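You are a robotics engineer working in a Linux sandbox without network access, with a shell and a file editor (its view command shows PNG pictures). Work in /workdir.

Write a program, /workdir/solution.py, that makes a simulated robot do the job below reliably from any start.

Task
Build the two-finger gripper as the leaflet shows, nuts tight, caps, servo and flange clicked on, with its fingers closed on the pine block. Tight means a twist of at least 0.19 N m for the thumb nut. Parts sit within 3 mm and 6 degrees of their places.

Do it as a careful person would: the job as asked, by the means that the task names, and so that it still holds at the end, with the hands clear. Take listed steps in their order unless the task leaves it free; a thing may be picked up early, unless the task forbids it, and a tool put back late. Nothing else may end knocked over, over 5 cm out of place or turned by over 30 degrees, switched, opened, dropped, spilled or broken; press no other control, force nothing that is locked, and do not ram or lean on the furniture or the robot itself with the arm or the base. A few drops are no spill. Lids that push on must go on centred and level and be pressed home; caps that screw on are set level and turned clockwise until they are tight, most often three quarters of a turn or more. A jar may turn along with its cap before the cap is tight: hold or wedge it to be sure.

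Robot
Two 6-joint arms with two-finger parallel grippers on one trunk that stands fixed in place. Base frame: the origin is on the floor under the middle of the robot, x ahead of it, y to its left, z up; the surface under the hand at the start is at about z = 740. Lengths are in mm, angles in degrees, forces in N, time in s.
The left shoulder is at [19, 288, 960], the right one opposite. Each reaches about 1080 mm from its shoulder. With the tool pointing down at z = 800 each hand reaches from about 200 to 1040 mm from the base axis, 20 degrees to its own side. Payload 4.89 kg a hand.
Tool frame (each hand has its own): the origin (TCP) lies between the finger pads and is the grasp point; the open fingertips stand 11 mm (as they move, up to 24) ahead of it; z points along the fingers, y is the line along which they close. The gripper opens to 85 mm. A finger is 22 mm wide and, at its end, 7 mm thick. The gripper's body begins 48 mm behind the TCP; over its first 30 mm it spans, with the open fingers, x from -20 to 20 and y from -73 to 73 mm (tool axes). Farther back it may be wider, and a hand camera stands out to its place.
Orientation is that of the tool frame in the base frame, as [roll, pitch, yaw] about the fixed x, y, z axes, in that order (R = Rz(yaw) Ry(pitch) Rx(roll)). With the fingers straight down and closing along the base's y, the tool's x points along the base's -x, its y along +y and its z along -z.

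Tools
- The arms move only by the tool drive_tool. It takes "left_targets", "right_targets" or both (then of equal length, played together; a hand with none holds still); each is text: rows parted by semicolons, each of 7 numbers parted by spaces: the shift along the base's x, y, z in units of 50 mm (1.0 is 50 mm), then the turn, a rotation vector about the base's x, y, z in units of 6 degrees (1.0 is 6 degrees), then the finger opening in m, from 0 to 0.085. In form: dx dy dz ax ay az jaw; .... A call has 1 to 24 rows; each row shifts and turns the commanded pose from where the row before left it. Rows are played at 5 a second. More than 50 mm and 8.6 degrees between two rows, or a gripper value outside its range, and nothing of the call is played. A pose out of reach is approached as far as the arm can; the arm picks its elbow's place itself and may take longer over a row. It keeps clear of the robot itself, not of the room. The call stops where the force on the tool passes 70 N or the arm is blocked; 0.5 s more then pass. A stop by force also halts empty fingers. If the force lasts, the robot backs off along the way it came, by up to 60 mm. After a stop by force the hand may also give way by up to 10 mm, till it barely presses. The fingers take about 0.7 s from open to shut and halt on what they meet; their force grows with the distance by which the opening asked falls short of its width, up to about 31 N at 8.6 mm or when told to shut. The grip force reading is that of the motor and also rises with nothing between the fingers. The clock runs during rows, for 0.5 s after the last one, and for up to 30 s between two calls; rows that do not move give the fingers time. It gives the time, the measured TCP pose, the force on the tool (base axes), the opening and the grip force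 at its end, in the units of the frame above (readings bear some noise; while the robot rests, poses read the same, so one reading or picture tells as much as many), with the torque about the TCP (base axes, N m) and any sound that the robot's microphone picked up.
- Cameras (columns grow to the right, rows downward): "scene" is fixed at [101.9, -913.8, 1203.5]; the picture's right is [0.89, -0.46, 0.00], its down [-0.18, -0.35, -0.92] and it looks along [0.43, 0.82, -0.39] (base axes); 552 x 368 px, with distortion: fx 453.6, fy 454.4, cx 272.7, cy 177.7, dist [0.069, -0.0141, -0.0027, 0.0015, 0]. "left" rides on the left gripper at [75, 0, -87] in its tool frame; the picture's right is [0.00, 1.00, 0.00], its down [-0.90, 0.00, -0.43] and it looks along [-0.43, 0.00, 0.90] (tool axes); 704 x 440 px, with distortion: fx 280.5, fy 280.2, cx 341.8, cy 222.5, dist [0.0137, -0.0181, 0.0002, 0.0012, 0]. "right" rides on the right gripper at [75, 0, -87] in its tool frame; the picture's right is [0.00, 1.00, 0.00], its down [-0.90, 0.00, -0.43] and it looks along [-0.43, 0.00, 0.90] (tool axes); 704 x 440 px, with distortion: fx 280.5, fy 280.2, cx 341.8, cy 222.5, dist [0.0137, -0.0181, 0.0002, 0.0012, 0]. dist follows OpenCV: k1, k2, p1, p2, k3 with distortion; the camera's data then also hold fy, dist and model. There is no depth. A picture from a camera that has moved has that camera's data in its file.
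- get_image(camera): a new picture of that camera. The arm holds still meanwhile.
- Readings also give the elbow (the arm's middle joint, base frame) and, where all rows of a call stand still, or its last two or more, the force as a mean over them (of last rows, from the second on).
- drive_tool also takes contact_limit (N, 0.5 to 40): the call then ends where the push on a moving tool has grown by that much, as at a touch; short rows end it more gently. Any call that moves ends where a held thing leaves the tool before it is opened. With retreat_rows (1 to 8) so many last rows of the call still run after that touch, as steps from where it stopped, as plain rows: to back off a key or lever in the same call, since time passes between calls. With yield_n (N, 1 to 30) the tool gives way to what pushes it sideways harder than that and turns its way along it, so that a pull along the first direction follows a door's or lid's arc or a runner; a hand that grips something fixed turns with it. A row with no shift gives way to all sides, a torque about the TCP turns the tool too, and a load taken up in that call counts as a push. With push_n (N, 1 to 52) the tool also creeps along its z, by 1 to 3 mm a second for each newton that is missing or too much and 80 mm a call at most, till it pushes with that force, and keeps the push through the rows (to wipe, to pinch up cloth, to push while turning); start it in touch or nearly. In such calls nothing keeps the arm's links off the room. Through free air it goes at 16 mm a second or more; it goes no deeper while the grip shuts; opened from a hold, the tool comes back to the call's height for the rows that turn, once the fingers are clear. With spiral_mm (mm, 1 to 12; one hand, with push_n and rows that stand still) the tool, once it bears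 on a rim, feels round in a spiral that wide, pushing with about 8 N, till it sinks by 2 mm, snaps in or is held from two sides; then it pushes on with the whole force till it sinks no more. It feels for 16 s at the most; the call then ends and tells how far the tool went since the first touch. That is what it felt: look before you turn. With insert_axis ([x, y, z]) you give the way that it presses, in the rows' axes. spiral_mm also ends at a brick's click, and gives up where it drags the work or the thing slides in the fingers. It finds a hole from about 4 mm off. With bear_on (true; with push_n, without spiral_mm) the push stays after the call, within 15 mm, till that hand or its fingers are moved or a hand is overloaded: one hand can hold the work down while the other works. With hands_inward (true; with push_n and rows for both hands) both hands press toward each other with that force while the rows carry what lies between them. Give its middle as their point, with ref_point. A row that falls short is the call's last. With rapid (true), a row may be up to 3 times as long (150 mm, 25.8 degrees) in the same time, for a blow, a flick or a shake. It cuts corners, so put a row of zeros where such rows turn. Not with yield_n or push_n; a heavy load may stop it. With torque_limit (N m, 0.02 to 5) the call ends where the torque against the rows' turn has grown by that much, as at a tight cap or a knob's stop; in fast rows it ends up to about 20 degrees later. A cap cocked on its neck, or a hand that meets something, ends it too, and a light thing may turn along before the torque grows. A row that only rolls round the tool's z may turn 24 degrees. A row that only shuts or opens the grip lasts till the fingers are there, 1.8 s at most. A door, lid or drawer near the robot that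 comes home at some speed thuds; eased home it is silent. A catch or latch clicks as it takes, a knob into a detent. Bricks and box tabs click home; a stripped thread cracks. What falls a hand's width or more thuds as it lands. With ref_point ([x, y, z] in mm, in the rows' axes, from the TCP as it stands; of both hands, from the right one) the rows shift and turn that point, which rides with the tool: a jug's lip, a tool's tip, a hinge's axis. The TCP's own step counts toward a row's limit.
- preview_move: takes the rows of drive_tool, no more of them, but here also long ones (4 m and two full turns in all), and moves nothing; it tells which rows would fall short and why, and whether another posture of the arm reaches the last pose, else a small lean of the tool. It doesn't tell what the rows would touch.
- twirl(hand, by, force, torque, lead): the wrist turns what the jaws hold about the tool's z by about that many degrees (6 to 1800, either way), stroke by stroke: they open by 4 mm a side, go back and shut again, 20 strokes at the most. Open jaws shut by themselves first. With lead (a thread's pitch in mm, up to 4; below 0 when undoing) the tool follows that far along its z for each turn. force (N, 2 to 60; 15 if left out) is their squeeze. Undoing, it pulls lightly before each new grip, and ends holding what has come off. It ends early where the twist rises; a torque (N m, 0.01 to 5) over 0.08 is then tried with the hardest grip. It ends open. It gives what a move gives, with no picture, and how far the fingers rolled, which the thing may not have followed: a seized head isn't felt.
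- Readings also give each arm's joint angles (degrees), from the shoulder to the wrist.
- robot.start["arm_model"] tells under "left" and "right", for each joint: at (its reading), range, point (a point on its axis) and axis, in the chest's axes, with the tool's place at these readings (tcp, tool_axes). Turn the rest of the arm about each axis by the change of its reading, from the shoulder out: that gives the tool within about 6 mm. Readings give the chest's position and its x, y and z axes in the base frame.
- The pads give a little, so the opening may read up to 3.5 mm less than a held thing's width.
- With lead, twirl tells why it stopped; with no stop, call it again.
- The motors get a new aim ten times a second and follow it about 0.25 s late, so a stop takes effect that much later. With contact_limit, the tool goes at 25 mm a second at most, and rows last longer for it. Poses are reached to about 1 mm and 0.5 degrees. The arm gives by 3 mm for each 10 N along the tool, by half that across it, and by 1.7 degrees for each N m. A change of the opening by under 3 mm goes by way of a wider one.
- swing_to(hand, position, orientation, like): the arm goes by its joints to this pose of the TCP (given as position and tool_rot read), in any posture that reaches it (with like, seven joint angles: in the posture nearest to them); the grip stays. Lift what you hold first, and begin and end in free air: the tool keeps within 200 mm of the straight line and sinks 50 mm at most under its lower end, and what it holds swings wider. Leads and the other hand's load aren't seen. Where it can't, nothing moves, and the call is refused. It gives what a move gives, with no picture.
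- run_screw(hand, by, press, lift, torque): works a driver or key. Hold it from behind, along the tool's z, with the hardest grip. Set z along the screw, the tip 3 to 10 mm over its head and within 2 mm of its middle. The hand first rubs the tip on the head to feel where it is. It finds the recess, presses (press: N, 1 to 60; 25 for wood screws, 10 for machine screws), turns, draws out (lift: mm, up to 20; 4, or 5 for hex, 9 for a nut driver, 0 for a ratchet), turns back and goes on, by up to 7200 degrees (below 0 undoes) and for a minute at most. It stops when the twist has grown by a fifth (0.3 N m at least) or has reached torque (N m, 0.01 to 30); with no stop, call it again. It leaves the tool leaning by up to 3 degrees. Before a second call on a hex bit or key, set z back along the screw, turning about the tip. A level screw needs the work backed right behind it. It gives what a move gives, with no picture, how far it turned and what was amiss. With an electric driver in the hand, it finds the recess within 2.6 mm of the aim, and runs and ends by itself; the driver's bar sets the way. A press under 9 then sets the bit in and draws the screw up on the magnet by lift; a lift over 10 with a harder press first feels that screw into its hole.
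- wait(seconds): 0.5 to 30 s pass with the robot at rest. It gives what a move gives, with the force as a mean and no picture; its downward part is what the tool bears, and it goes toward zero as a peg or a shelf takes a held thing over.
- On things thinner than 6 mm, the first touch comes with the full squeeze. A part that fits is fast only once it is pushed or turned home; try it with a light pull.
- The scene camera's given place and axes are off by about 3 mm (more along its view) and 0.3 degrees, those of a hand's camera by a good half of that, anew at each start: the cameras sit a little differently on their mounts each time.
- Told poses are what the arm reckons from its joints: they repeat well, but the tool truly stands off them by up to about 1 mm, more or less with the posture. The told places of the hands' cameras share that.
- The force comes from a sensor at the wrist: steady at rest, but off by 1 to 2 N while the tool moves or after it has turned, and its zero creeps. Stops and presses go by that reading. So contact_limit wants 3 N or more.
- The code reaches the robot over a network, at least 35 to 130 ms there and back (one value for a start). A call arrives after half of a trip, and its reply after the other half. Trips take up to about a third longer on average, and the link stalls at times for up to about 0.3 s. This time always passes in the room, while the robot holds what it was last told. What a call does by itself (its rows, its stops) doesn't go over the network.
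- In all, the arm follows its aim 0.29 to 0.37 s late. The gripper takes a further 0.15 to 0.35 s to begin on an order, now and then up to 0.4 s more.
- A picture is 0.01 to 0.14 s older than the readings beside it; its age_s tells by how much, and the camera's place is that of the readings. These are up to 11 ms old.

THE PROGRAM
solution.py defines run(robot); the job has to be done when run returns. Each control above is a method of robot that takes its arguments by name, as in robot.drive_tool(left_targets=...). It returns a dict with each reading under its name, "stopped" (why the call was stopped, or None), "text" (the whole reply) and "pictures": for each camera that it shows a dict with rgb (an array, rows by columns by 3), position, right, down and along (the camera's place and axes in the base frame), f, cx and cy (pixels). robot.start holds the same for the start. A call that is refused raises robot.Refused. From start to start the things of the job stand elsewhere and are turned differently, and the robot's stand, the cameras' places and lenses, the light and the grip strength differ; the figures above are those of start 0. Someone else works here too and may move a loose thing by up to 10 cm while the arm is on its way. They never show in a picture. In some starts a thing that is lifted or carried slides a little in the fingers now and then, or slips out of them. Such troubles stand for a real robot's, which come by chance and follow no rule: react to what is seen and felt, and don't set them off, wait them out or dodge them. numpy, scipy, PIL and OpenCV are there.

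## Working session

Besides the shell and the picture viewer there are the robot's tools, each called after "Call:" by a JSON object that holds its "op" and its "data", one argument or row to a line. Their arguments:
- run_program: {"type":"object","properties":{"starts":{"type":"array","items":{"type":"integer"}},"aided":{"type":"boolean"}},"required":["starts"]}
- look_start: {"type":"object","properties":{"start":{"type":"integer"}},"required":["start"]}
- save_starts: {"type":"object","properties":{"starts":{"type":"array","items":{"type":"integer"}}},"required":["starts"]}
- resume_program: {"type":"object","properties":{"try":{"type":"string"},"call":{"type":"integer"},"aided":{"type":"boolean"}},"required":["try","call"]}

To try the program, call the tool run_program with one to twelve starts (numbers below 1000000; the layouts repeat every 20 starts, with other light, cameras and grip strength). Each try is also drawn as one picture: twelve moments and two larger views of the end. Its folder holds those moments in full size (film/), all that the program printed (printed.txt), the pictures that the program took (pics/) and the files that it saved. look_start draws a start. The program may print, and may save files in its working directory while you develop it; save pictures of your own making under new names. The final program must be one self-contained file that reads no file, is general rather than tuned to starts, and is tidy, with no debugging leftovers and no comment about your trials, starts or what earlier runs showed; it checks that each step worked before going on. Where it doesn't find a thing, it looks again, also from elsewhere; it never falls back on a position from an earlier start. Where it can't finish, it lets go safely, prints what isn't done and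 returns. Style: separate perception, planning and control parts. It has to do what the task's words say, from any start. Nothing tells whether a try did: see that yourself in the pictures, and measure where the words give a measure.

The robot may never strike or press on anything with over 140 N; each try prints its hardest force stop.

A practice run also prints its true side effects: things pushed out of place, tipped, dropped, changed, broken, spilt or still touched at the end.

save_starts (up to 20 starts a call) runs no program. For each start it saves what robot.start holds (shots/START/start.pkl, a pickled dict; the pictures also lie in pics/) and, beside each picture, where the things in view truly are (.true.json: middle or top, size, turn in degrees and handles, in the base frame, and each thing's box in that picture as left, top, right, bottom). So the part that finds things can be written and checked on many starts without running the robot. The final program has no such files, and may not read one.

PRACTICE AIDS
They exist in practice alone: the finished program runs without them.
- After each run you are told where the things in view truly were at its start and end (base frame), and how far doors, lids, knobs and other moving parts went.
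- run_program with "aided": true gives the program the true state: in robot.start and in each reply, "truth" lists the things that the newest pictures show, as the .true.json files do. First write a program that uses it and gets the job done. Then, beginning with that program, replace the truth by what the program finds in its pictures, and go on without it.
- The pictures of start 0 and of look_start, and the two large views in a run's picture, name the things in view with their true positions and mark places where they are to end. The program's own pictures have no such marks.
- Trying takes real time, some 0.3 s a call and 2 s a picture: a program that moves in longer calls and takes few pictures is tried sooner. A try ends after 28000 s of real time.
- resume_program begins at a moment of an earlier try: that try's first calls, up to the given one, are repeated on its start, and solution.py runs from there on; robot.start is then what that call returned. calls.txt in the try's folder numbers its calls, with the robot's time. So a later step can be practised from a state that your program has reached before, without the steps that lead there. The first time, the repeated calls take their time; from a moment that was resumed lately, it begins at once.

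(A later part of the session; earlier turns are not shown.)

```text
truly, at the start (base frame, mm): blue gear link middle [602.0, 268.0, 754.0], turned 118.0 degrees; plain link middle [662.0, -93.0, 754.0], turned -68.0 degrees; blue finger middle [433.0, 262.0, 756.0], turned -75.0 degrees; finger pad middle [394.0, 136.0, 752.0], turned 0.0 degrees; red gear link middle [619.0, -269.0, 754.0], turned -131.0 degrees; plain link middle [351.0, -253.0, 754.0], turned -90.0 degrees; red finger middle [577.0, -485.0, 756.0], turned 55.0 degrees; finger pad middle [392.0, -539.0, 752.0], turned 37.0 degrees; drive pinion middle [514.0, 277.0, 752.0], turned -75.0 degrees; gear cover middle [429.0, 433.0, 747.0], turned -20.0 degrees; pine block middle [436.0, -402.0, 786.0], turned 85.0 degrees; pivot cap middle [366.0, 298.0, 748.0], turned 41.0 degrees; pivot cap middle [353.0, 259.0, 748.0], turned -175.0 degrees; thumb nut middle [377.0, -56.0, 749.0], turned -78.0 degrees; pivot cap middle [407.0, -120.0, 748.0], turned 53.0 degrees; pivot cap middle [451.0, -282.0, 748.0], turned -66.0 degrees
truly, at the end (base frame, mm): blue gear link middle [602.0, 268.0, 754.0], turned 118.0 degrees; plain link middle [662.0, -93.0, 754.0], turned -68.0 degrees; blue finger middle [433.0, 262.0, 756.0], turned -75.0 degrees; finger pad middle [394.0, 136.0, 752.0], turned 0.0 degrees; red gear link middle [619.0, -269.0, 754.0], turned -131.0 degrees; plain link middle [351.0, -253.0, 754.0], turned -90.0 degrees; red finger middle [577.0, -485.0, 756.0], turned 55.0 degrees; drive pinion middle [514.0, 277.0, 752.0], turned -75.0 degrees; gear cover middle [429.0, 433.0, 747.0], turned -20.0 degrees; pine block middle [436.0, -402.0, 786.0], turned 85.0 degrees; pivot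 cap middle [366.0, 298.0, 748.0], turned 41.0 degrees; pivot cap middle [353.0, 259.0, 748.0], turned -175.0 degrees; thumb nut middle [377.0, -56.0, 749.0], turned -78.0 degrees; pivot cap middle [407.0, -120.0, 748.0], turned 53.0 degrees; thumb nut middle [398.0, -12.0, 749.0], turned 178.0 degrees; servo motor middle [445.0, -217.0, 761.0], turned -29.0 degrees
right [309, -351, 770] -80 {'stopped': None, 'text': "right hand would fall short: row 2 (row 2: the arm would meet the robot's body; short by 42.0 mm and 0.0 degrees; no clear posture reaches the last pose from here; it does with the tool turned by [-3.0, 15.0, 0.0] degrees about the base axes)", 'right hand would fall short': "row 2 (row 2: the arm would meet the robot's body; short by 42.0 mm and 0.0 degrees; no clear posture reaches the last pose from here; it does with the tool turned by [-3.0, 15.0, 0.0] degrees about the base axes)", 'pictures': {}}
right [309, -351, 770] 60 {'stopped': None, 'text': "right hand would fall short: row 2 (row 2: the arm would meet the robot's body; short by 42.0 mm and 0.0 degrees; no clear posture reaches the last pose from here; it does with the tool turned by [-7.0, -13.0, 0.0] degrees about the base axes)", 'right hand would fall short': "row 2 (row 2: the arm would meet the robot's body; short by 42.0 mm and 0.0 degrees; no clear posture reaches the last pose from here; it does with the tool turned by [-7.0, -13.0, 0.0] degrees about the base axes)", 'pictures': {}}
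left [285, 391, 770] 0 {'stopped': None, 'text': "left hand would fall short: row 2 (row 2: the arm would meet the robot's body; short by 79.0 mm and 0.0 degrees; another posture of the arm reaches the last pose)", 'left hand would fall short': "row 2 (row 2: the arm would meet the robot's body; short by 79.0 mm and 0.0 degrees; another posture of the arm reaches the last pose)", 'pictures': {}}
left [500, 0, 770] 175 {'stopped': None, 'text': 'left hand would fall short: row 1, 2 (row 1: joint 6 at its end (1 is at the shoulder); short by 73.0 mm and 24.0 degrees; another posture of the arm reaches the last pose)', 'left hand would fall short': 'row 1, 2 (row 1: joint 6 at its end (1 is at the shoulder); short by 73.0 mm and 24.0 degrees; another posture of the arm reaches the last pose)', 'pictures': {}}
left [600, -500, 770] 0 {'stopped': None, 'text': 'left hand would fall short: row 1, 2 (row 1: joint 3 at its end (1 is at the shoulder); short by 275.0 mm and 0.0 degrees; no clear posture reaches the last pose from here)', 'left hand would fall short': 'row 1, 2 (row 1: joint 3 at its end (1 is at the shoulder); short by 275.0 mm and 0.0 degrees; no clear posture reaches the last pose from here)', 'pictures': {}}

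start 6: the program ran to its end; ended at 23 s after 23 calls; force stops 0; side effects: none; picture: runs/007_start6/film.png
truly, at the start (base frame, mm): blue gear link middle [738.0, 333.0, 754.0], turned 31.0 degrees; plain link middle [727.0, 26.0, 754.0], turned 117.0 degrees; blue finger middle [537.0, 233.0, 756.0], turned -120.0 degrees; finger pad middle [400.0, -81.0, 752.0], turned 27.0 degrees; red gear link middle [699.0, -302.0, 754.0], turned -87.0 degrees; plain link middle [409.0, -183.0, 754.0], turned 90.0 degrees; red finger middle [692.0, -494.0, 756.0], turned -119.0 degrees; finger pad middle [452.0, 53.0, 752.0], turned 105.0 degrees; drive pinion middle [384.0, -277.0, 752.0], turned -137.0 degrees; gear cover middle [534.0, 418.0, 747.0], turned 142.0 degrees; pine block middle [516.0, -504.0, 786.0], turned -19.0 degrees; pivot cap middle [646.0, 182.0, 748.0], turned -54.0 degrees; pivot cap middle [390.0, 125.0, 748.0], turned 157.0 degrees; thumb nut middle [486.0, -141.0, 749.0], turned 162.0 degrees; pivot cap middle [368.0, -167.0, 748.0], turned -118.0 degrees; pivot cap middle [462.0, -378.0, 748.0], turned -33.0 degrees
truly, at the end (base frame, mm): blue gear link middle [738.0, 333.0, 754.0], turned 31.0 degrees; plain link middle [727.0, 26.0, 754.0], turned 117.0 degrees; blue finger middle [537.0, 233.0, 756.0], turned -120.0 degrees; finger pad middle [400.0, -81.0, 752.0], turned 27.0 degrees; red gear link middle [699.0, -302.0, 754.0], turned -87.0 degrees; plain link middle [409.0, -183.0, 754.0], turned 90.0 degrees; red finger middle [692.0, -494.0, 756.0], turned -119.0 degrees; finger pad middle [452.0, 53.0, 752.0], turned 105.0 degrees; drive pinion middle [384.0, -277.0, 752.0], turned -137.0 degrees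; gear cover middle [534.0, 418.0, 747.0], turned 142.0 degrees; pine block middle [516.0, -504.0, 786.0], turned -19.0 degrees; pivot cap middle [646.0, 182.0, 748.0], turned -54.0 degrees; pivot cap middle [390.0, 125.0, 748.0], turned 157.0 degrees; thumb nut middle [486.0, -141.0, 749.0], turned 162.0 degrees; pivot cap middle [368.0, -167.0, 748.0], turned -118.0 degrees; thumb nut middle [449.0, -193.0, 749.0], turned 16.0 degrees
right [309, -351, 770] -80 {'stopped': None, 'text': "right hand would fall short: row 2 (row 2: the arm would meet the robot's body; short by 42.0 mm and 0.0 degrees; no clear posture reaches the last pose from here; it does with the tool turned by [-3.0, 15.0, 0.0] degrees about the base axes)", 'right hand would fall short': "row 2 (row 2: the arm would meet the robot's body; short by 42.0 mm and 0.0 degrees; no clear posture reaches the last pose from here; it does with the tool turned by [-3.0, 15.0, 0.0] degrees about the base axes)", 'pictures': {}}
right [309, -351, 770] 60 {'stopped': None, 'text': "right hand would fall short: row 2 (row 2: the arm would meet the robot's body; short by 44.0 mm and 0.0 degrees; no clear posture reaches the last pose from here; it does with the tool turned by [-8.0, -13.0, 0.0] degrees about the base axes)", 'right hand would fall short': "row 2 (row 2: the arm would meet the robot's body; short by 44.0 mm and 0.0 degrees; no clear posture reaches the last pose from here; it does with the tool turned by [-8.0, -13.0, 0.0] degrees about the base axes)", 'pictures': {}}
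left [285, 391, 770] 0 {'stopped': None, 'text': "left hand would fall short: row 2 (row 2: the arm would meet the robot's body; short by 79.0 mm and 0.0 degrees; another posture of the arm reaches the last pose)", 'left hand would fall short': "row 2 (row 2: the arm would meet the robot's body; short by 79.0 mm and 0.0 degrees; another posture of the arm reaches the last pose)", 'pictures': {}}
left [500, 0, 770] 175 {'stopped': None, 'text': 'left hand would fall short: row 1, 2 (row 1: joint 6 at its end (1 is at the shoulder); short by 73.0 mm and 24.0 degrees; another posture of the arm reaches the last pose)', 'left hand would fall short': 'row 1, 2 (row 1: joint 6 at its end (1 is at the shoulder); short by 73.0 mm and 24.0 degrees; another posture of the arm reaches the last pose)', 'pictures': {}}
left [600, -500, 770] 0 {'stopped': None, 'text': 'left hand would fall short: row 1, 2 (row 1: joint 3 at its end (1 is at the shoulder); short by 275.0 mm and 0.0 degrees; no clear posture reaches the last pose from here)', 'left hand would fall short': 'row 1, 2 (row 1: joint 3 at its end (1 is at the shoulder); short by 275.0 mm and 0.0 degrees; no clear posture reaches the last pose from here)', 'pictures': {}}

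start 7: the program ran to its end; ended at 20 s after 23 calls; force stops 0; side effects: none; picture: runs/007_start7/film.png
truly, at the start (base frame, mm): blue gear link middle [514.0, 304.0, 754.0], turned -6.0 degrees; plain link middle [639.0, 130.0, 754.0], turned -63.0 degrees; blue finger middle [354.0, 383.0, 756.0], turned 103.0 degrees; finger pad middle [345.0, 252.0, 752.0], turned -75.0 degrees; red gear link middle [602.0, -346.0, 754.0], turned -80.0 degrees; plain link middle [407.0, -335.0, 754.0], turned 126.0 degrees; red finger middle [411.0, -248.0, 756.0], turned 178.0 degrees; finger pad middle [289.0, -231.0, 752.0], turned 132.0 degrees; drive pinion middle [298.0, 122.0, 752.0], turned 108.0 degrees; gear cover middle [553.0, 427.0, 747.0], turned 166.0 degrees; pine block middle [451.0, -498.0, 786.0], turned -17.0 degrees; pivot cap middle [407.0, 360.0, 748.0], turned -92.0 degrees; pivot cap middle [564.0, 223.0, 748.0], turned 145.0 degrees; thumb nut middle [369.0, 32.0, 749.0], turned 81.0 degrees; pivot cap middle [393.0, 201.0, 748.0], turned 39.0 degrees; pivot cap middle [650.0, -210.0, 748.0], turned 43.0 degrees
truly, at the end (base frame, mm): blue gear link middle [514.0, 304.0, 754.0], turned -6.0 degrees; plain link middle [639.0, 130.0, 754.0], turned -63.0 degrees; blue finger middle [354.0, 383.0, 756.0], turned 103.0 degrees; finger pad middle [345.0, 252.0, 752.0], turned -75.0 degrees; red gear link middle [602.0, -346.0, 754.0], turned -80.0 degrees; plain link middle [407.0, -335.0, 754.0], turned 126.0 degrees; red finger middle [411.0, -248.0, 756.0], turned 178.0 degrees; finger pad middle [289.0, -231.0, 752.0], turned 132.0 degrees; drive pinion middle [298.0, 122.0, 752.0], turned 108.0 degrees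; gear cover middle [553.0, 427.0, 747.0], turned 166.0 degrees; pine block middle [451.0, -498.0, 786.0], turned -17.0 degrees; pivot cap middle [407.0, 360.0, 748.0], turned -92.0 degrees; pivot cap middle [564.0, 223.0, 748.0], turned 145.0 degrees; thumb nut middle [369.0, 32.0, 749.0], turned 81.0 degrees; pivot cap middle [393.0, 201.0, 748.0], turned 39.0 degrees; pivot cap middle [650.0, -210.0, 748.0], turned 43.0 degrees
right [309, -351, 770] -80 {'stopped': None, 'text': "right hand would fall short: row 2 (row 2: the arm would meet the robot's body; short by 42.0 mm and 0.0 degrees; no clear posture reaches the last pose from here; it does with the tool turned by [-3.0, 15.0, 0.0] degrees about the base axes)", 'right hand would fall short': "row 2 (row 2: the arm would meet the robot's body; short by 42.0 mm and 0.0 degrees; no clear posture reaches the last pose from here; it does with the tool turned by [-3.0, 15.0, 0.0] degrees about the base axes)", 'pictures': {}}
right [309, -351, 770] 60 {'stopped': None, 'text': "right hand would fall short: row 2 (row 2: the arm would meet the robot's body; short by 42.0 mm and 0.0 degrees; no clear posture reaches the last pose from here; it does with the tool turned by [-7.0, -13.0, 0.0] degrees about the base axes)", 'right hand would fall short': "row 2 (row 2: the arm would meet the robot's body; short by 42.0 mm and 0.0 degrees; no clear posture reaches the last pose from here; it does with the tool turned by [-7.0, -13.0, 0.0] degrees about the base axes)", 'pictures': {}}
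left [285, 391, 770] 0 {'stopped': None, 'text': "left hand would fall short: row 2 (row 2: the arm would meet the robot's body; short by 79.0 mm and 0.0 degrees; another posture of the arm reaches the last pose)", 'left hand would fall short': "row 2 (row 2: the arm would meet the robot's body; short by 79.0 mm and 0.0 degrees; another posture of the arm reaches the last pose)", 'pictures': {}}
left [500, 0, 770] 175 {'stopped': None, 'text': 'left hand would fall short: row 1, 2 (row 1: joint 6 at its end (1 is at the shoulder); short by 73.0 mm and 24.0 degrees; another posture of the arm reaches the last pose)', 'left hand would fall short': 'row 1, 2 (row 1: joint 6 at its end (1 is at the shoulder); short by 73.0 mm and 24.0 degrees; another posture of the arm reaches the last pose)', 'pictures': {}}
left [600, -500, 770] 0 {'stopped': None, 'text': 'left hand would fall short: row 1, 2 (row 1: joint 3 at its end (1 is at the shoulder); short by 275.0 mm and 0.0 degrees; no clear posture reaches the last pose from here)', 'left hand would fall short': 'row 1, 2 (row 1: joint 3 at its end (1 is at the shoulder); short by 275.0 mm and 0.0 degrees; no clear posture reaches the last pose from here)', 'pictures': {}}

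start 8: the program ran to its end; ended at 20 s after 23 calls; force stops 0; side effects: none; picture: runs/007_start8/film.png
truly, at the start (base frame, mm): blue gear link middle [699.0, 241.0, 754.0], turned -142.0 degrees; plain link middle [440.0, 11.0, 754.0], turned -167.0 degrees; blue finger middle [407.0, 324.0, 756.0], turned -61.0 degrees; finger pad middle [494.0, 438.0, 752.0], turned 122.0 degrees; red gear link middle [420.0, -273.0, 754.0], turned -98.0 degrees; plain link middle [568.0, -381.0, 754.0], turned -82.0 degrees; red finger middle [446.0, -426.0, 756.0], turned -76.0 degrees; finger pad middle [513.0, -325.0, 752.0], turned 160.0 degrees; drive pinion middle [728.0, -111.0, 752.0], turned -110.0 degrees; gear cover middle [667.0, 387.0, 747.0], turned 134.0 degrees; pine block middle [620.0, -567.0, 786.0], turned 8.0 degrees; pivot cap middle [421.0, 146.0, 748.0], turned -74.0 degrees; pivot cap middle [530.0, 177.0, 748.0], turned 126.0 degrees; thumb nut middle [493.0, 294.0, 749.0], turned -44.0 degrees; pivot cap middle [647.0, -337.0, 748.0], turned -62.0 degrees; pivot cap middle [600.0, -300.0, 748.0], turned -73.0 degrees
truly, at the end (base frame, mm): blue gear link middle [699.0, 241.0, 754.0], turned -142.0 degrees; plain link middle [440.0, 11.0, 754.0], turned -167.0 degrees; blue finger middle [407.0, 324.0, 756.0], turned -61.0 degrees; finger pad middle [494.0, 438.0, 752.0], turned 122.0 degrees; red gear link middle [420.0, -273.0, 754.0], turned -98.0 degrees; plain link middle [568.0, -381.0, 754.0], turned -82.0 degrees; red finger middle [446.0, -426.0, 756.0], turned -76.0 degrees; finger pad middle [513.0, -325.0, 752.0], turned 160.0 degrees; drive pinion middle [728.0, -111.0, 752.0], turned -110.0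 degrees; gear cover middle [667.0, 387.0, 747.0], turned 134.0 degrees; pine block middle [620.0, -567.0, 786.0], turned 8.0 degrees; pivot cap middle [421.0, 146.0, 748.0], turned -74.0 degrees; pivot cap middle [530.0, 177.0, 748.0], turned 126.0 degrees; thumb nut middle [493.0, 294.0, 749.0], turned -44.0 degrees; pivot cap middle [647.0, -337.0, 748.0], turned -62.0 degrees; pivot cap middle [600.0, -300.0, 748.0], turned -73.0 degrees
right [309, -351, 770] -80 {'stopped': None, 'text': "right hand would fall short: row 2 (row 2: the arm would meet the robot's body; short by 41.0 mm and 0.0 degrees; no clear posture reaches the last pose from here; it does with the tool turned by [-3.0, 15.0, 0.0] degrees about the base axes)", 'right hand would fall short': "row 2 (row 2: the arm would meet the robot's body; short by 41.0 mm and 0.0 degrees; no clear posture reaches the last pose from here; it does with the tool turned by [-3.0, 15.0, 0.0] degrees about the base axes)", 'pictures': {}}
right [309, -351, 770] 60 {'stopped': None, 'text': "right hand would fall short: row 2 (row 2: the arm would meet the robot's body; short by 41.0 mm and 0.0 degrees; no clear posture reaches the last pose from here; it does with the tool turned by [-8.0, -13.0, 0.0] degrees about the base axes)", 'right hand would fall short': "row 2 (row 2: the arm would meet the robot's body; short by 41.0 mm and 0.0 degrees; no clear posture reaches the last pose from here; it does with the tool turned by [-8.0, -13.0, 0.0] degrees about the base axes)", 'pictures': {}}
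left [285, 391, 770] 0 {'stopped': None, 'text': "left hand would fall short: row 2 (row 2: the arm would meet the robot's body; short by 79.0 mm and 0.0 degrees; another posture of the arm reaches the last pose)", 'left hand would fall short': "row 2 (row 2: the arm would meet the robot's body; short by 79.0 mm and 0.0 degrees; another posture of the arm reaches the last pose)", 'pictures': {}}
left [500, 0, 770] 175 {'stopped': None, 'text': 'left hand would fall short: row 1, 2 (row 1: joint 6 at its end (1 is at the shoulder); short by 73.0 mm and 24.0 degrees; another posture of the arm reaches the last pose)', 'left hand would fall short': 'row 1, 2 (row 1: joint 6 at its end (1 is at the shoulder); short by 73.0 mm and 24.0 degrees; another posture of the arm reaches the last pose)', 'pictures': {}}
left [600, -500, 770] 0 {'stopped': None, 'text': 'left hand would fall short: row 1, 2 (row 1: joint 3 at its end (1 is at the shoulder); short by 275.0 mm and 0.0 degrees; no clear posture reaches the last pose from here)', 'left hand would fall short': 'row 1, 2 (row 1: joint 3 at its end (1 is at the shoulder); short by 275.0 mm and 0.0 degrees; no clear posture reaches the last pose from here)', 'pictures': {}}

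start 9: the program ran to its end; ended at 20 s after 23 calls; force stops 0; side effects: none; picture: runs/007_start9/film.png
truly, at the start (base frame, mm): blue gear link middle [707.0, 402.0, 754.0], turned -104.0 degrees; plain link middle [535.0, 273.0, 754.0], turned -88.0 degrees; blue finger middle [673.0, 216.0, 756.0], turned -60.0 degrees; finger pad middle [530.0, 361.0, 752.0], turned -176.0 degrees; red gear link middle [678.0, -467.0, 754.0], turned -166.0 degrees; plain link middle [393.0, -538.0, 754.0], turned 37.0 degrees; red finger middle [483.0, -341.0, 756.0], turned -100.0 degrees; finger pad middle [614.0, -240.0, 752.0], turned -167.0 degrees; drive pinion middle [684.0, 78.0, 752.0], turned 42.0 degrees; gear cover middle [461.0, 486.0, 747.0], turned -21.0 degrees; pine block middle [367.0, -259.0, 786.0], turned -101.0 degrees; pivot cap middle [333.0, -91.0, 748.0], turned 139.0 degrees; pivot cap middle [435.0, -34.0, 748.0], turned -139.0 degrees; thumb nut middle [409.0, 89.0, 749.0], turned -56.0 degrees; pivot cap middle [388.0, -12.0, 748.0], turned -78.0 degrees; pivot cap middle [388.0, -61.0, 748.0], turned 59.0 degrees
truly, at the end (base frame, mm): blue gear link middle [707.0, 402.0, 754.0], turned -104.0 degrees; plain link middle [535.0, 273.0, 754.0], turned -88.0 degrees; blue finger middle [673.0, 216.0, 756.0], turned -60.0 degrees; finger pad middle [530.0, 361.0, 752.0], turned -176.0 degrees; red gear link middle [678.0, -467.0, 754.0], turned -166.0 degrees; red finger middle [483.0, -341.0, 756.0], turned -100.0 degrees; finger pad middle [614.0, -240.0, 752.0], turned -167.0 degrees; drive pinion middle [684.0, 78.0, 752.0], turned 42.0 degrees; gear cover middle [461.0, 486.0, 747.0], turned -21.0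 degrees; pine block middle [367.0, -259.0, 786.0], turned -101.0 degrees; pivot cap middle [333.0, -91.0, 748.0], turned 139.0 degrees; pivot cap middle [435.0, -34.0, 748.0], turned -139.0 degrees; thumb nut middle [409.0, 89.0, 749.0], turned -56.0 degrees; pivot cap middle [388.0, -12.0, 748.0], turned -78.0 degrees; pivot cap middle [388.0, -61.0, 748.0], turned 59.0 degrees; thumb nut middle [319.0, -157.0, 749.0], turned -72.0 degrees
right [309, -351, 770] -80 {'stopped': None, 'text': "right hand would fall short: row 2 (row 2: the arm would meet the robot's body; short by 42.0 mm and 0.0 degrees; no clear posture reaches the last pose from here; it does with the tool turned by [-3.0, 15.0, 0.0] degrees about the base axes)", 'right hand would fall short': "row 2 (row 2: the arm would meet the robot's body; short by 42.0 mm and 0.0 degrees; no clear posture reaches the last pose from here; it does with the tool turned by [-3.0, 15.0, 0.0] degrees about the base axes)", 'pictures': {}}
right [309, -351, 770] 60 {'stopped': None, 'text': "right hand would fall short: row 2 (row 2: the arm would meet the robot's body; short by 41.0 mm and 0.0 degrees; no clear posture reaches the last pose from here; it does with the tool turned by [-8.0, -13.0, 0.0] degrees about the base axes)", 'right hand would fall short': "row 2 (row 2: the arm would meet the robot's body; short by 41.0 mm and 0.0 degrees; no clear posture reaches the last pose from here; it does with the tool turned by [-8.0, -13.0, 0.0] degrees about the base axes)", 'pictures': {}}
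left [285, 391, 770] 0 {'stopped': None, 'text': "left hand would fall short: row 2 (row 2: the arm would meet the robot's body; short by 79.0 mm and 0.0 degrees; another posture of the arm reaches the last pose)", 'left hand would fall short': "row 2 (row 2: the arm would meet the robot's body; short by 79.0 mm and 0.0 degrees; another posture of the arm reaches the last pose)", 'pictures': {}}
left [500, 0, 770] 175 {'stopped': None, 'text': 'left hand would fall short: row 1, 2 (row 1: joint 6 at its end (1 is at the shoulder); short by 73.0 mm and 24.0 degrees; another posture of the arm reaches the last pose)', 'left hand would fall short': 'row 1, 2 (row 1: joint 6 at its end (1 is at the shoulder); short by 73.0 mm and 24.0 degrees; another posture of the arm reaches the last pose)', 'pictures': {}}
left [600, -500, 770] 0 {'stopped': None, 'text': 'left hand would fall short: row 1, 2 (row 1: joint 3 at its end (1 is at the shoulder); short by 275.0 mm and 0.0 degrees; no clear posture reaches the last pose from here)', 'left hand would fall short': 'row 1, 2 (row 1: joint 3 at its end (1 is at the shoulder); short by 275.0 mm and 0.0 degrees; no clear posture reaches the last pose from here)', 'pictures': {}}
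```

```bash
cd /workdir; ls runs; ls -l --time-style=full-iso runs/*/log.pkl | cut -c30-
```

```text
002_start1
003_start0
004_start0
005_start0
006_start0
007_start0
007_start1
007_start2
007_start3
007_start4
007_start5
007_start6
007_start7
007_start8
007_start9
4822 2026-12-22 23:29:43.428964149 +0000 runs/004_start0/log.pkl
0509 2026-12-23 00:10:56.613068463 +0000 runs/005_start0/log.pkl
9646 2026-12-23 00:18:25.949087416 +0000 runs/007_start0/log.pkl
9646 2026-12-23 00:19:24.591415971 +0000 runs/007_start1/log.pkl
9646 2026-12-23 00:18:59.441088828 +0000 runs/007_start2/log.pkl
9646 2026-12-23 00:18:54.144539044 +0000 runs/007_start3/log.pkl
9646 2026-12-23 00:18:18.257087091 +0000 runs/007_start4/log.pkl
9646 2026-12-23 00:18:51.957088513 +0000 runs/007_start5/log.pkl
9646 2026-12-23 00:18:23.981087333 +0000 runs/007_start6/log.pkl
9646 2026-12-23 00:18:49.589088413 +0000 runs/007_start7/log.pkl
9646 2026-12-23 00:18:24.621536878 +0000 runs/007_start8/log.pkl
9646 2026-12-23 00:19:28.010523057 +0000 runs/007_start9/log.pkl
```

```bash
cd /workdir; ls -la; cat src/a_head.py src/b_geom.py
```

```text
total 68
drwxr-xr-x  8 agent agent 4096 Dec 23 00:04 .
drwxr-xr-x 22 root  root  4096 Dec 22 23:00 ..
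-rw-r--r--  1 agent agent 2536 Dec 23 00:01 devlib.py
-rw-r--r--  1 agent agent 3721 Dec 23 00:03 fitdev.py
-rw-r--r--  1 agent agent 2592 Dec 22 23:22 mot.txt
drwxr-xr-x  2 agent agent 4096 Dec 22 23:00 pics
drwxr-xr-x 17 agent agent 4096 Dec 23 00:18 runs
-rw-r--r--  1 agent agent 3979 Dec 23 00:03 shapes_dev.py
drwxr-xr-x 22 agent agent 4096 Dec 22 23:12 shots
-rw-r--r--  1 agent agent 3220 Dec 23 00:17 solution.py
drwxr-xr-x  2 agent agent 4096 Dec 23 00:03 src
drwxr-xr-x  3 agent agent 4096 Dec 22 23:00 start0
-rw-r--r--  1 agent agent 1306 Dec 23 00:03 t1.py
-rw-r--r--  1 agent agent 2300 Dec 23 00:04 t2.py
-rw-r--r--  1 agent agent 1295 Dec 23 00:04 t3.py
drwxr-xr-x  2 agent agent 4096 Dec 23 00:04 tmp
"""Builds the two-finger gripper kit on its test bed and closes it on the pine block.

The file has four parts: geometry (the kit's shapes), perception, planning and control.
Lengths are in mm, angles in degrees, forces in N. Poses are 4 x 4 matrices.
"""
import itertools
import math

import cv2
import numpy as np
from scipy.spatial.transform import Rotation

# ======================================================================================
# Geometry
# ======================================================================================

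def pose(x=0.0, y=0.0, z=0.0, yaw=0.0):
    c, s = math.cos(math.radians(yaw)), math.sin(math.radians(yaw))
    return np.array([[c, -s, 0, x], [s, c, 0, y], [0, 0, 1, z], [0, 0, 0, 1.0]])


def twist(shift=(0, 0, 0), turn=(0, 0, 0)):
    """A pose from a shift and a rotation vector."""
    T = np.eye(4)
    T[:3, :3] = cv2.Rodrigues(np.radians(np.array(turn, float)))[0]
    T[:3, 3] = shift
    return T


def turn_of(T):
    return np.degrees(Rotation.from_matrix(T[:3, :3]).as_rotvec())


def inverse(T):
    out = np.eye(4)
    out[:3, :3] = T[:3, :3].T
    out[:3, 3] = -T[:3, :3].T @ T[:3, 3]
    return out


def carry(T, points):
    return np.asarray(points, float) @ T[:3, :3].T + T[:3, 3]


def yaw_of(T):
    return math.degrees(math.atan2(T[1, 0] - T[0, 1], T[0, 0] + T[1, 1]))


def tilt_of(T):
    return math.degrees(math.acos(min(1.0, max(-1.0, T[2, 2]))))


def wrap(angle, period=360.0):
    return (angle + period / 2) % period - period / 2


def arc(cx, cy, radius, start, end, count):
    a = np.radians(np.linspace(start, end, count))
    return np.stack([cx + radius * np.cos(a), cy + radius * np.sin(a)], 1)


def circle(cx, cy, radius, count=32):
    return arc(cx, cy, radius, 0, 360, count + 1)[:-1]


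def rectangle(x0, x1, y0, y1, corner=0.0, count=5):
    if corner <= 0:
        return np.array([[x1, y1], [x0, y1], [x0, y0], [x1, y0]], float)
    r = corner
    return np.vstack([arc(x1 - r, y1 - r, r, 0, 90, count), arc(x0 + r, y1 - r, r, 90, 180, count),
                      arc(x0 + r, y0 + r, r, 180, 270, count), arc(x1 - r, y0 + r, r, 270, 360, count)])


def round_hull(discs):
    """The outline round discs (x, y, radius) that are listed anticlockwise."""
    leaves = []
    for (x0, y0, r0), (x1, y1, r1) in zip(discs, discs[1:] + discs[:1]):
        lean = math.acos((r0 - r1) / math.hypot(x1 - x0, y1 - y0))
        leaves.append(math.degrees(math.atan2(y1 - y0, x1 - x0) - lean))
    pieces = []
    for k, (x, y, r) in enumerate(discs):
        span = (leaves[k] - leaves[k - 1]) % 360
        pieces.append(arc(x, y, r, leaves[k - 1], leaves[k - 1] + span, 2 + int(span / 17)))
    return np.vstack(pieces)


def teeth(first, pitch, count, flank):
    """The outline of a row of teeth; flank lists (radius, half width) from root to tip."""
    side = np.array(flank, float)
    tooth = np.vstack([side * [1, -1], side[::-1]])
    return np.vstack([tooth @ pose(yaw=first + k * pitch)[:2, :2].T for k in range(count)])


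def mirrored(outline):
    return outline[::-1] * [1, -1]


class Solid:
    """An outline drawn up from z0 to z1, with bevelled top edge and holes."""

    def __init__(self, outline, z0, z1, holes=(), bevel=0.0, frame=None, weight=1.0, foot=0.5, rims=0.3):
        self.outline, self.z0, self.z1, self.holes, self.bevel = outline, z0, z1, holes, bevel
        self.frame = np.eye(4) if frame is None else frame
        self.back = inverse(self.frame)
        self.weight, self.foot, self.rims = weight, foot, rims
        self.low = np.append(outline.min(0), z0 + 0.3)
        self.high = np.append(outline.max(0), z1 - max(bevel, 0.3))
        self.cell = max(0.15, float(np.ptp(outline, axis=0).max()) / 600)
        self.mask = None

    def edges(self, spacing):
        """Rows of point, tangent, both face normals, weight as outline and weight as crease."""
        up = np.array([0, 0, 1.0])
        rows = []

        def add(points, tangent, n1, n2, outline, crease):
            rest = np.concatenate([tangent, n1, n2, [outline, crease]])
            rows.append(np.hstack([points, np.tile(rest, (len(points), 1))]))

        def steps(length):
            n = max(1, int(length / spacing + 0.37))
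            return ((np.arange(n) + 0.5) / n)[:, None]

        rings = [(self.outline, self.bevel, self.weight, self.foot)]
        rings += [(hole[::-1], 0.0, self.rims, 0.0) for hole in self.holes]
        for ring, bevel, weight, foot in rings:
            a = np.column_stack([ring, np.zeros(len(ring))])
            d = np.roll(a, -1, 0) - a
            length = np.linalg.norm(d, axis=1)
            t = d / length[:, None]
            n = np.cross(t, up)
            for k in range(len(a)):
                line = a[k] + steps(length[k]) * d[k]
                if bevel:
                    slope = (n[k] + up) / math.sqrt(2)
                    add(line - bevel * n[k] + self.z1 * up, t[k], up, slope, weight, 0.4 * weight)
                    add(line + (self.z1 - bevel) * up, t[k], slope, n[k], weight, 0)
                else:
                    add(line + self.z1 * up, t[k], up, n[k], weight, 0.7 * weight)
                if foot:
                    height = self.z1 - bevel - self.z0
                    add(line + self.z0 * up, t[k], n[k], -up, weight * foot, 0)
                    add(a[k] + (self.z0 + steps(height) * height) * up, up, n[k - 1], n[k], weight, 0)
        rows = np.vstack(rows)
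        rows[:, :3] = carry(self.frame, rows[:, :3])
        for k in (3, 6, 9):
            rows[:, k:k + 3] = rows[:, k:k + 3] @ self.frame[:3, :3].T
        return rows[rows[:, 12] > 0]

    def covers(self, xy):
        if self.mask is None:
            size = np.ceil((self.high - self.low)[:2] / self.cell).astype(int) + 5
            mask = np.zeros(size[::-1], np.uint8)
            for ring, value in [(self.outline, 1)] + [(hole, 0) for hole in self.holes]:
                corners = np.round(((ring - self.low[:2]) / self.cell + 2) * 16).astype(np.int32)
                cv2.fillPoly(mask, [corners], value, shift=4)
            self.mask = cv2.distanceTransform(mask, cv2.DIST_L2, 3) > 1.2 + 0.3 / self.cell
        at = np.round((xy - self.low[:2]) / self.cell + 2).astype(int)
        return self.mask[np.clip(at[..., 1], 0, self.mask.shape[0] - 1), np.clip(at[..., 0], 0, self.mask.shape[1] - 1)]

    def hides(self, points, eye):
        p = carry(self.back, points)
        d = carry(self.back, eye) - p
        d[np.abs(d) < 1e-6] = 1e-6
        ta, tb = (self.low - p) / d, (self.high - p) / d
        near = np.maximum(np.minimum(ta, tb).max(1), 0)
        far = np.minimum(np.maximum(ta, tb).min(1), 1)
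        hit = near < far
        if hit.any():
            t = near[hit, None] + (far - near)[hit, None] * np.linspace(0.02, 0.98, 12)
            hit[hit] = self.covers(p[hit, None, :2] + t[..., None] * d[hit, None, :2]).any(1)
        return hit

    def corners(self):
        """The lower and the upper outline as points of the model."""
        return [carry(self.frame, np.column_stack([self.outline, np.full(len(self.outline), z)]))
                for z in (self.z0, self.z1)]


class Model:
    """A rigid thing made of solids; marks are solids that only add painted edges."""

    def __init__(self, solids, spacing=1.2, marks=()):
        self.solids = solids
        rows = np.vstack([s.edges(spacing) for s in list(solids) + list(marks) if s.weight or s.holes])
        self.points, self.tangents, self.n1, self.n2 = (rows[:, k:k + 3] for k in (0, 3, 6, 9))
        self.as_outline, self.as_crease = rows[:, 12], rows[:, 13]

    def hides(self, points, eye):
        hidden = np.zeros(len(points), bool)
        for solid in self.solids:
            hidden |= solid.hides(points, eye)
        return hidden

    def seen_from(self, eye):
        """Indices and weights of the edge samples that show from a point of the model's frame."""
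        sight = eye - self.points
        a, b = (self.n1 * sight).sum(1) > 0, (self.n2 * sight).sum(1) > 0
        weight = np.where(a != b, self.as_outline, self.as_crease * a)
        index = np.flatnonzero(weight > 0)
        index = index[~self.hides(self.points[index], eye)]
        return index, weight[index]
```

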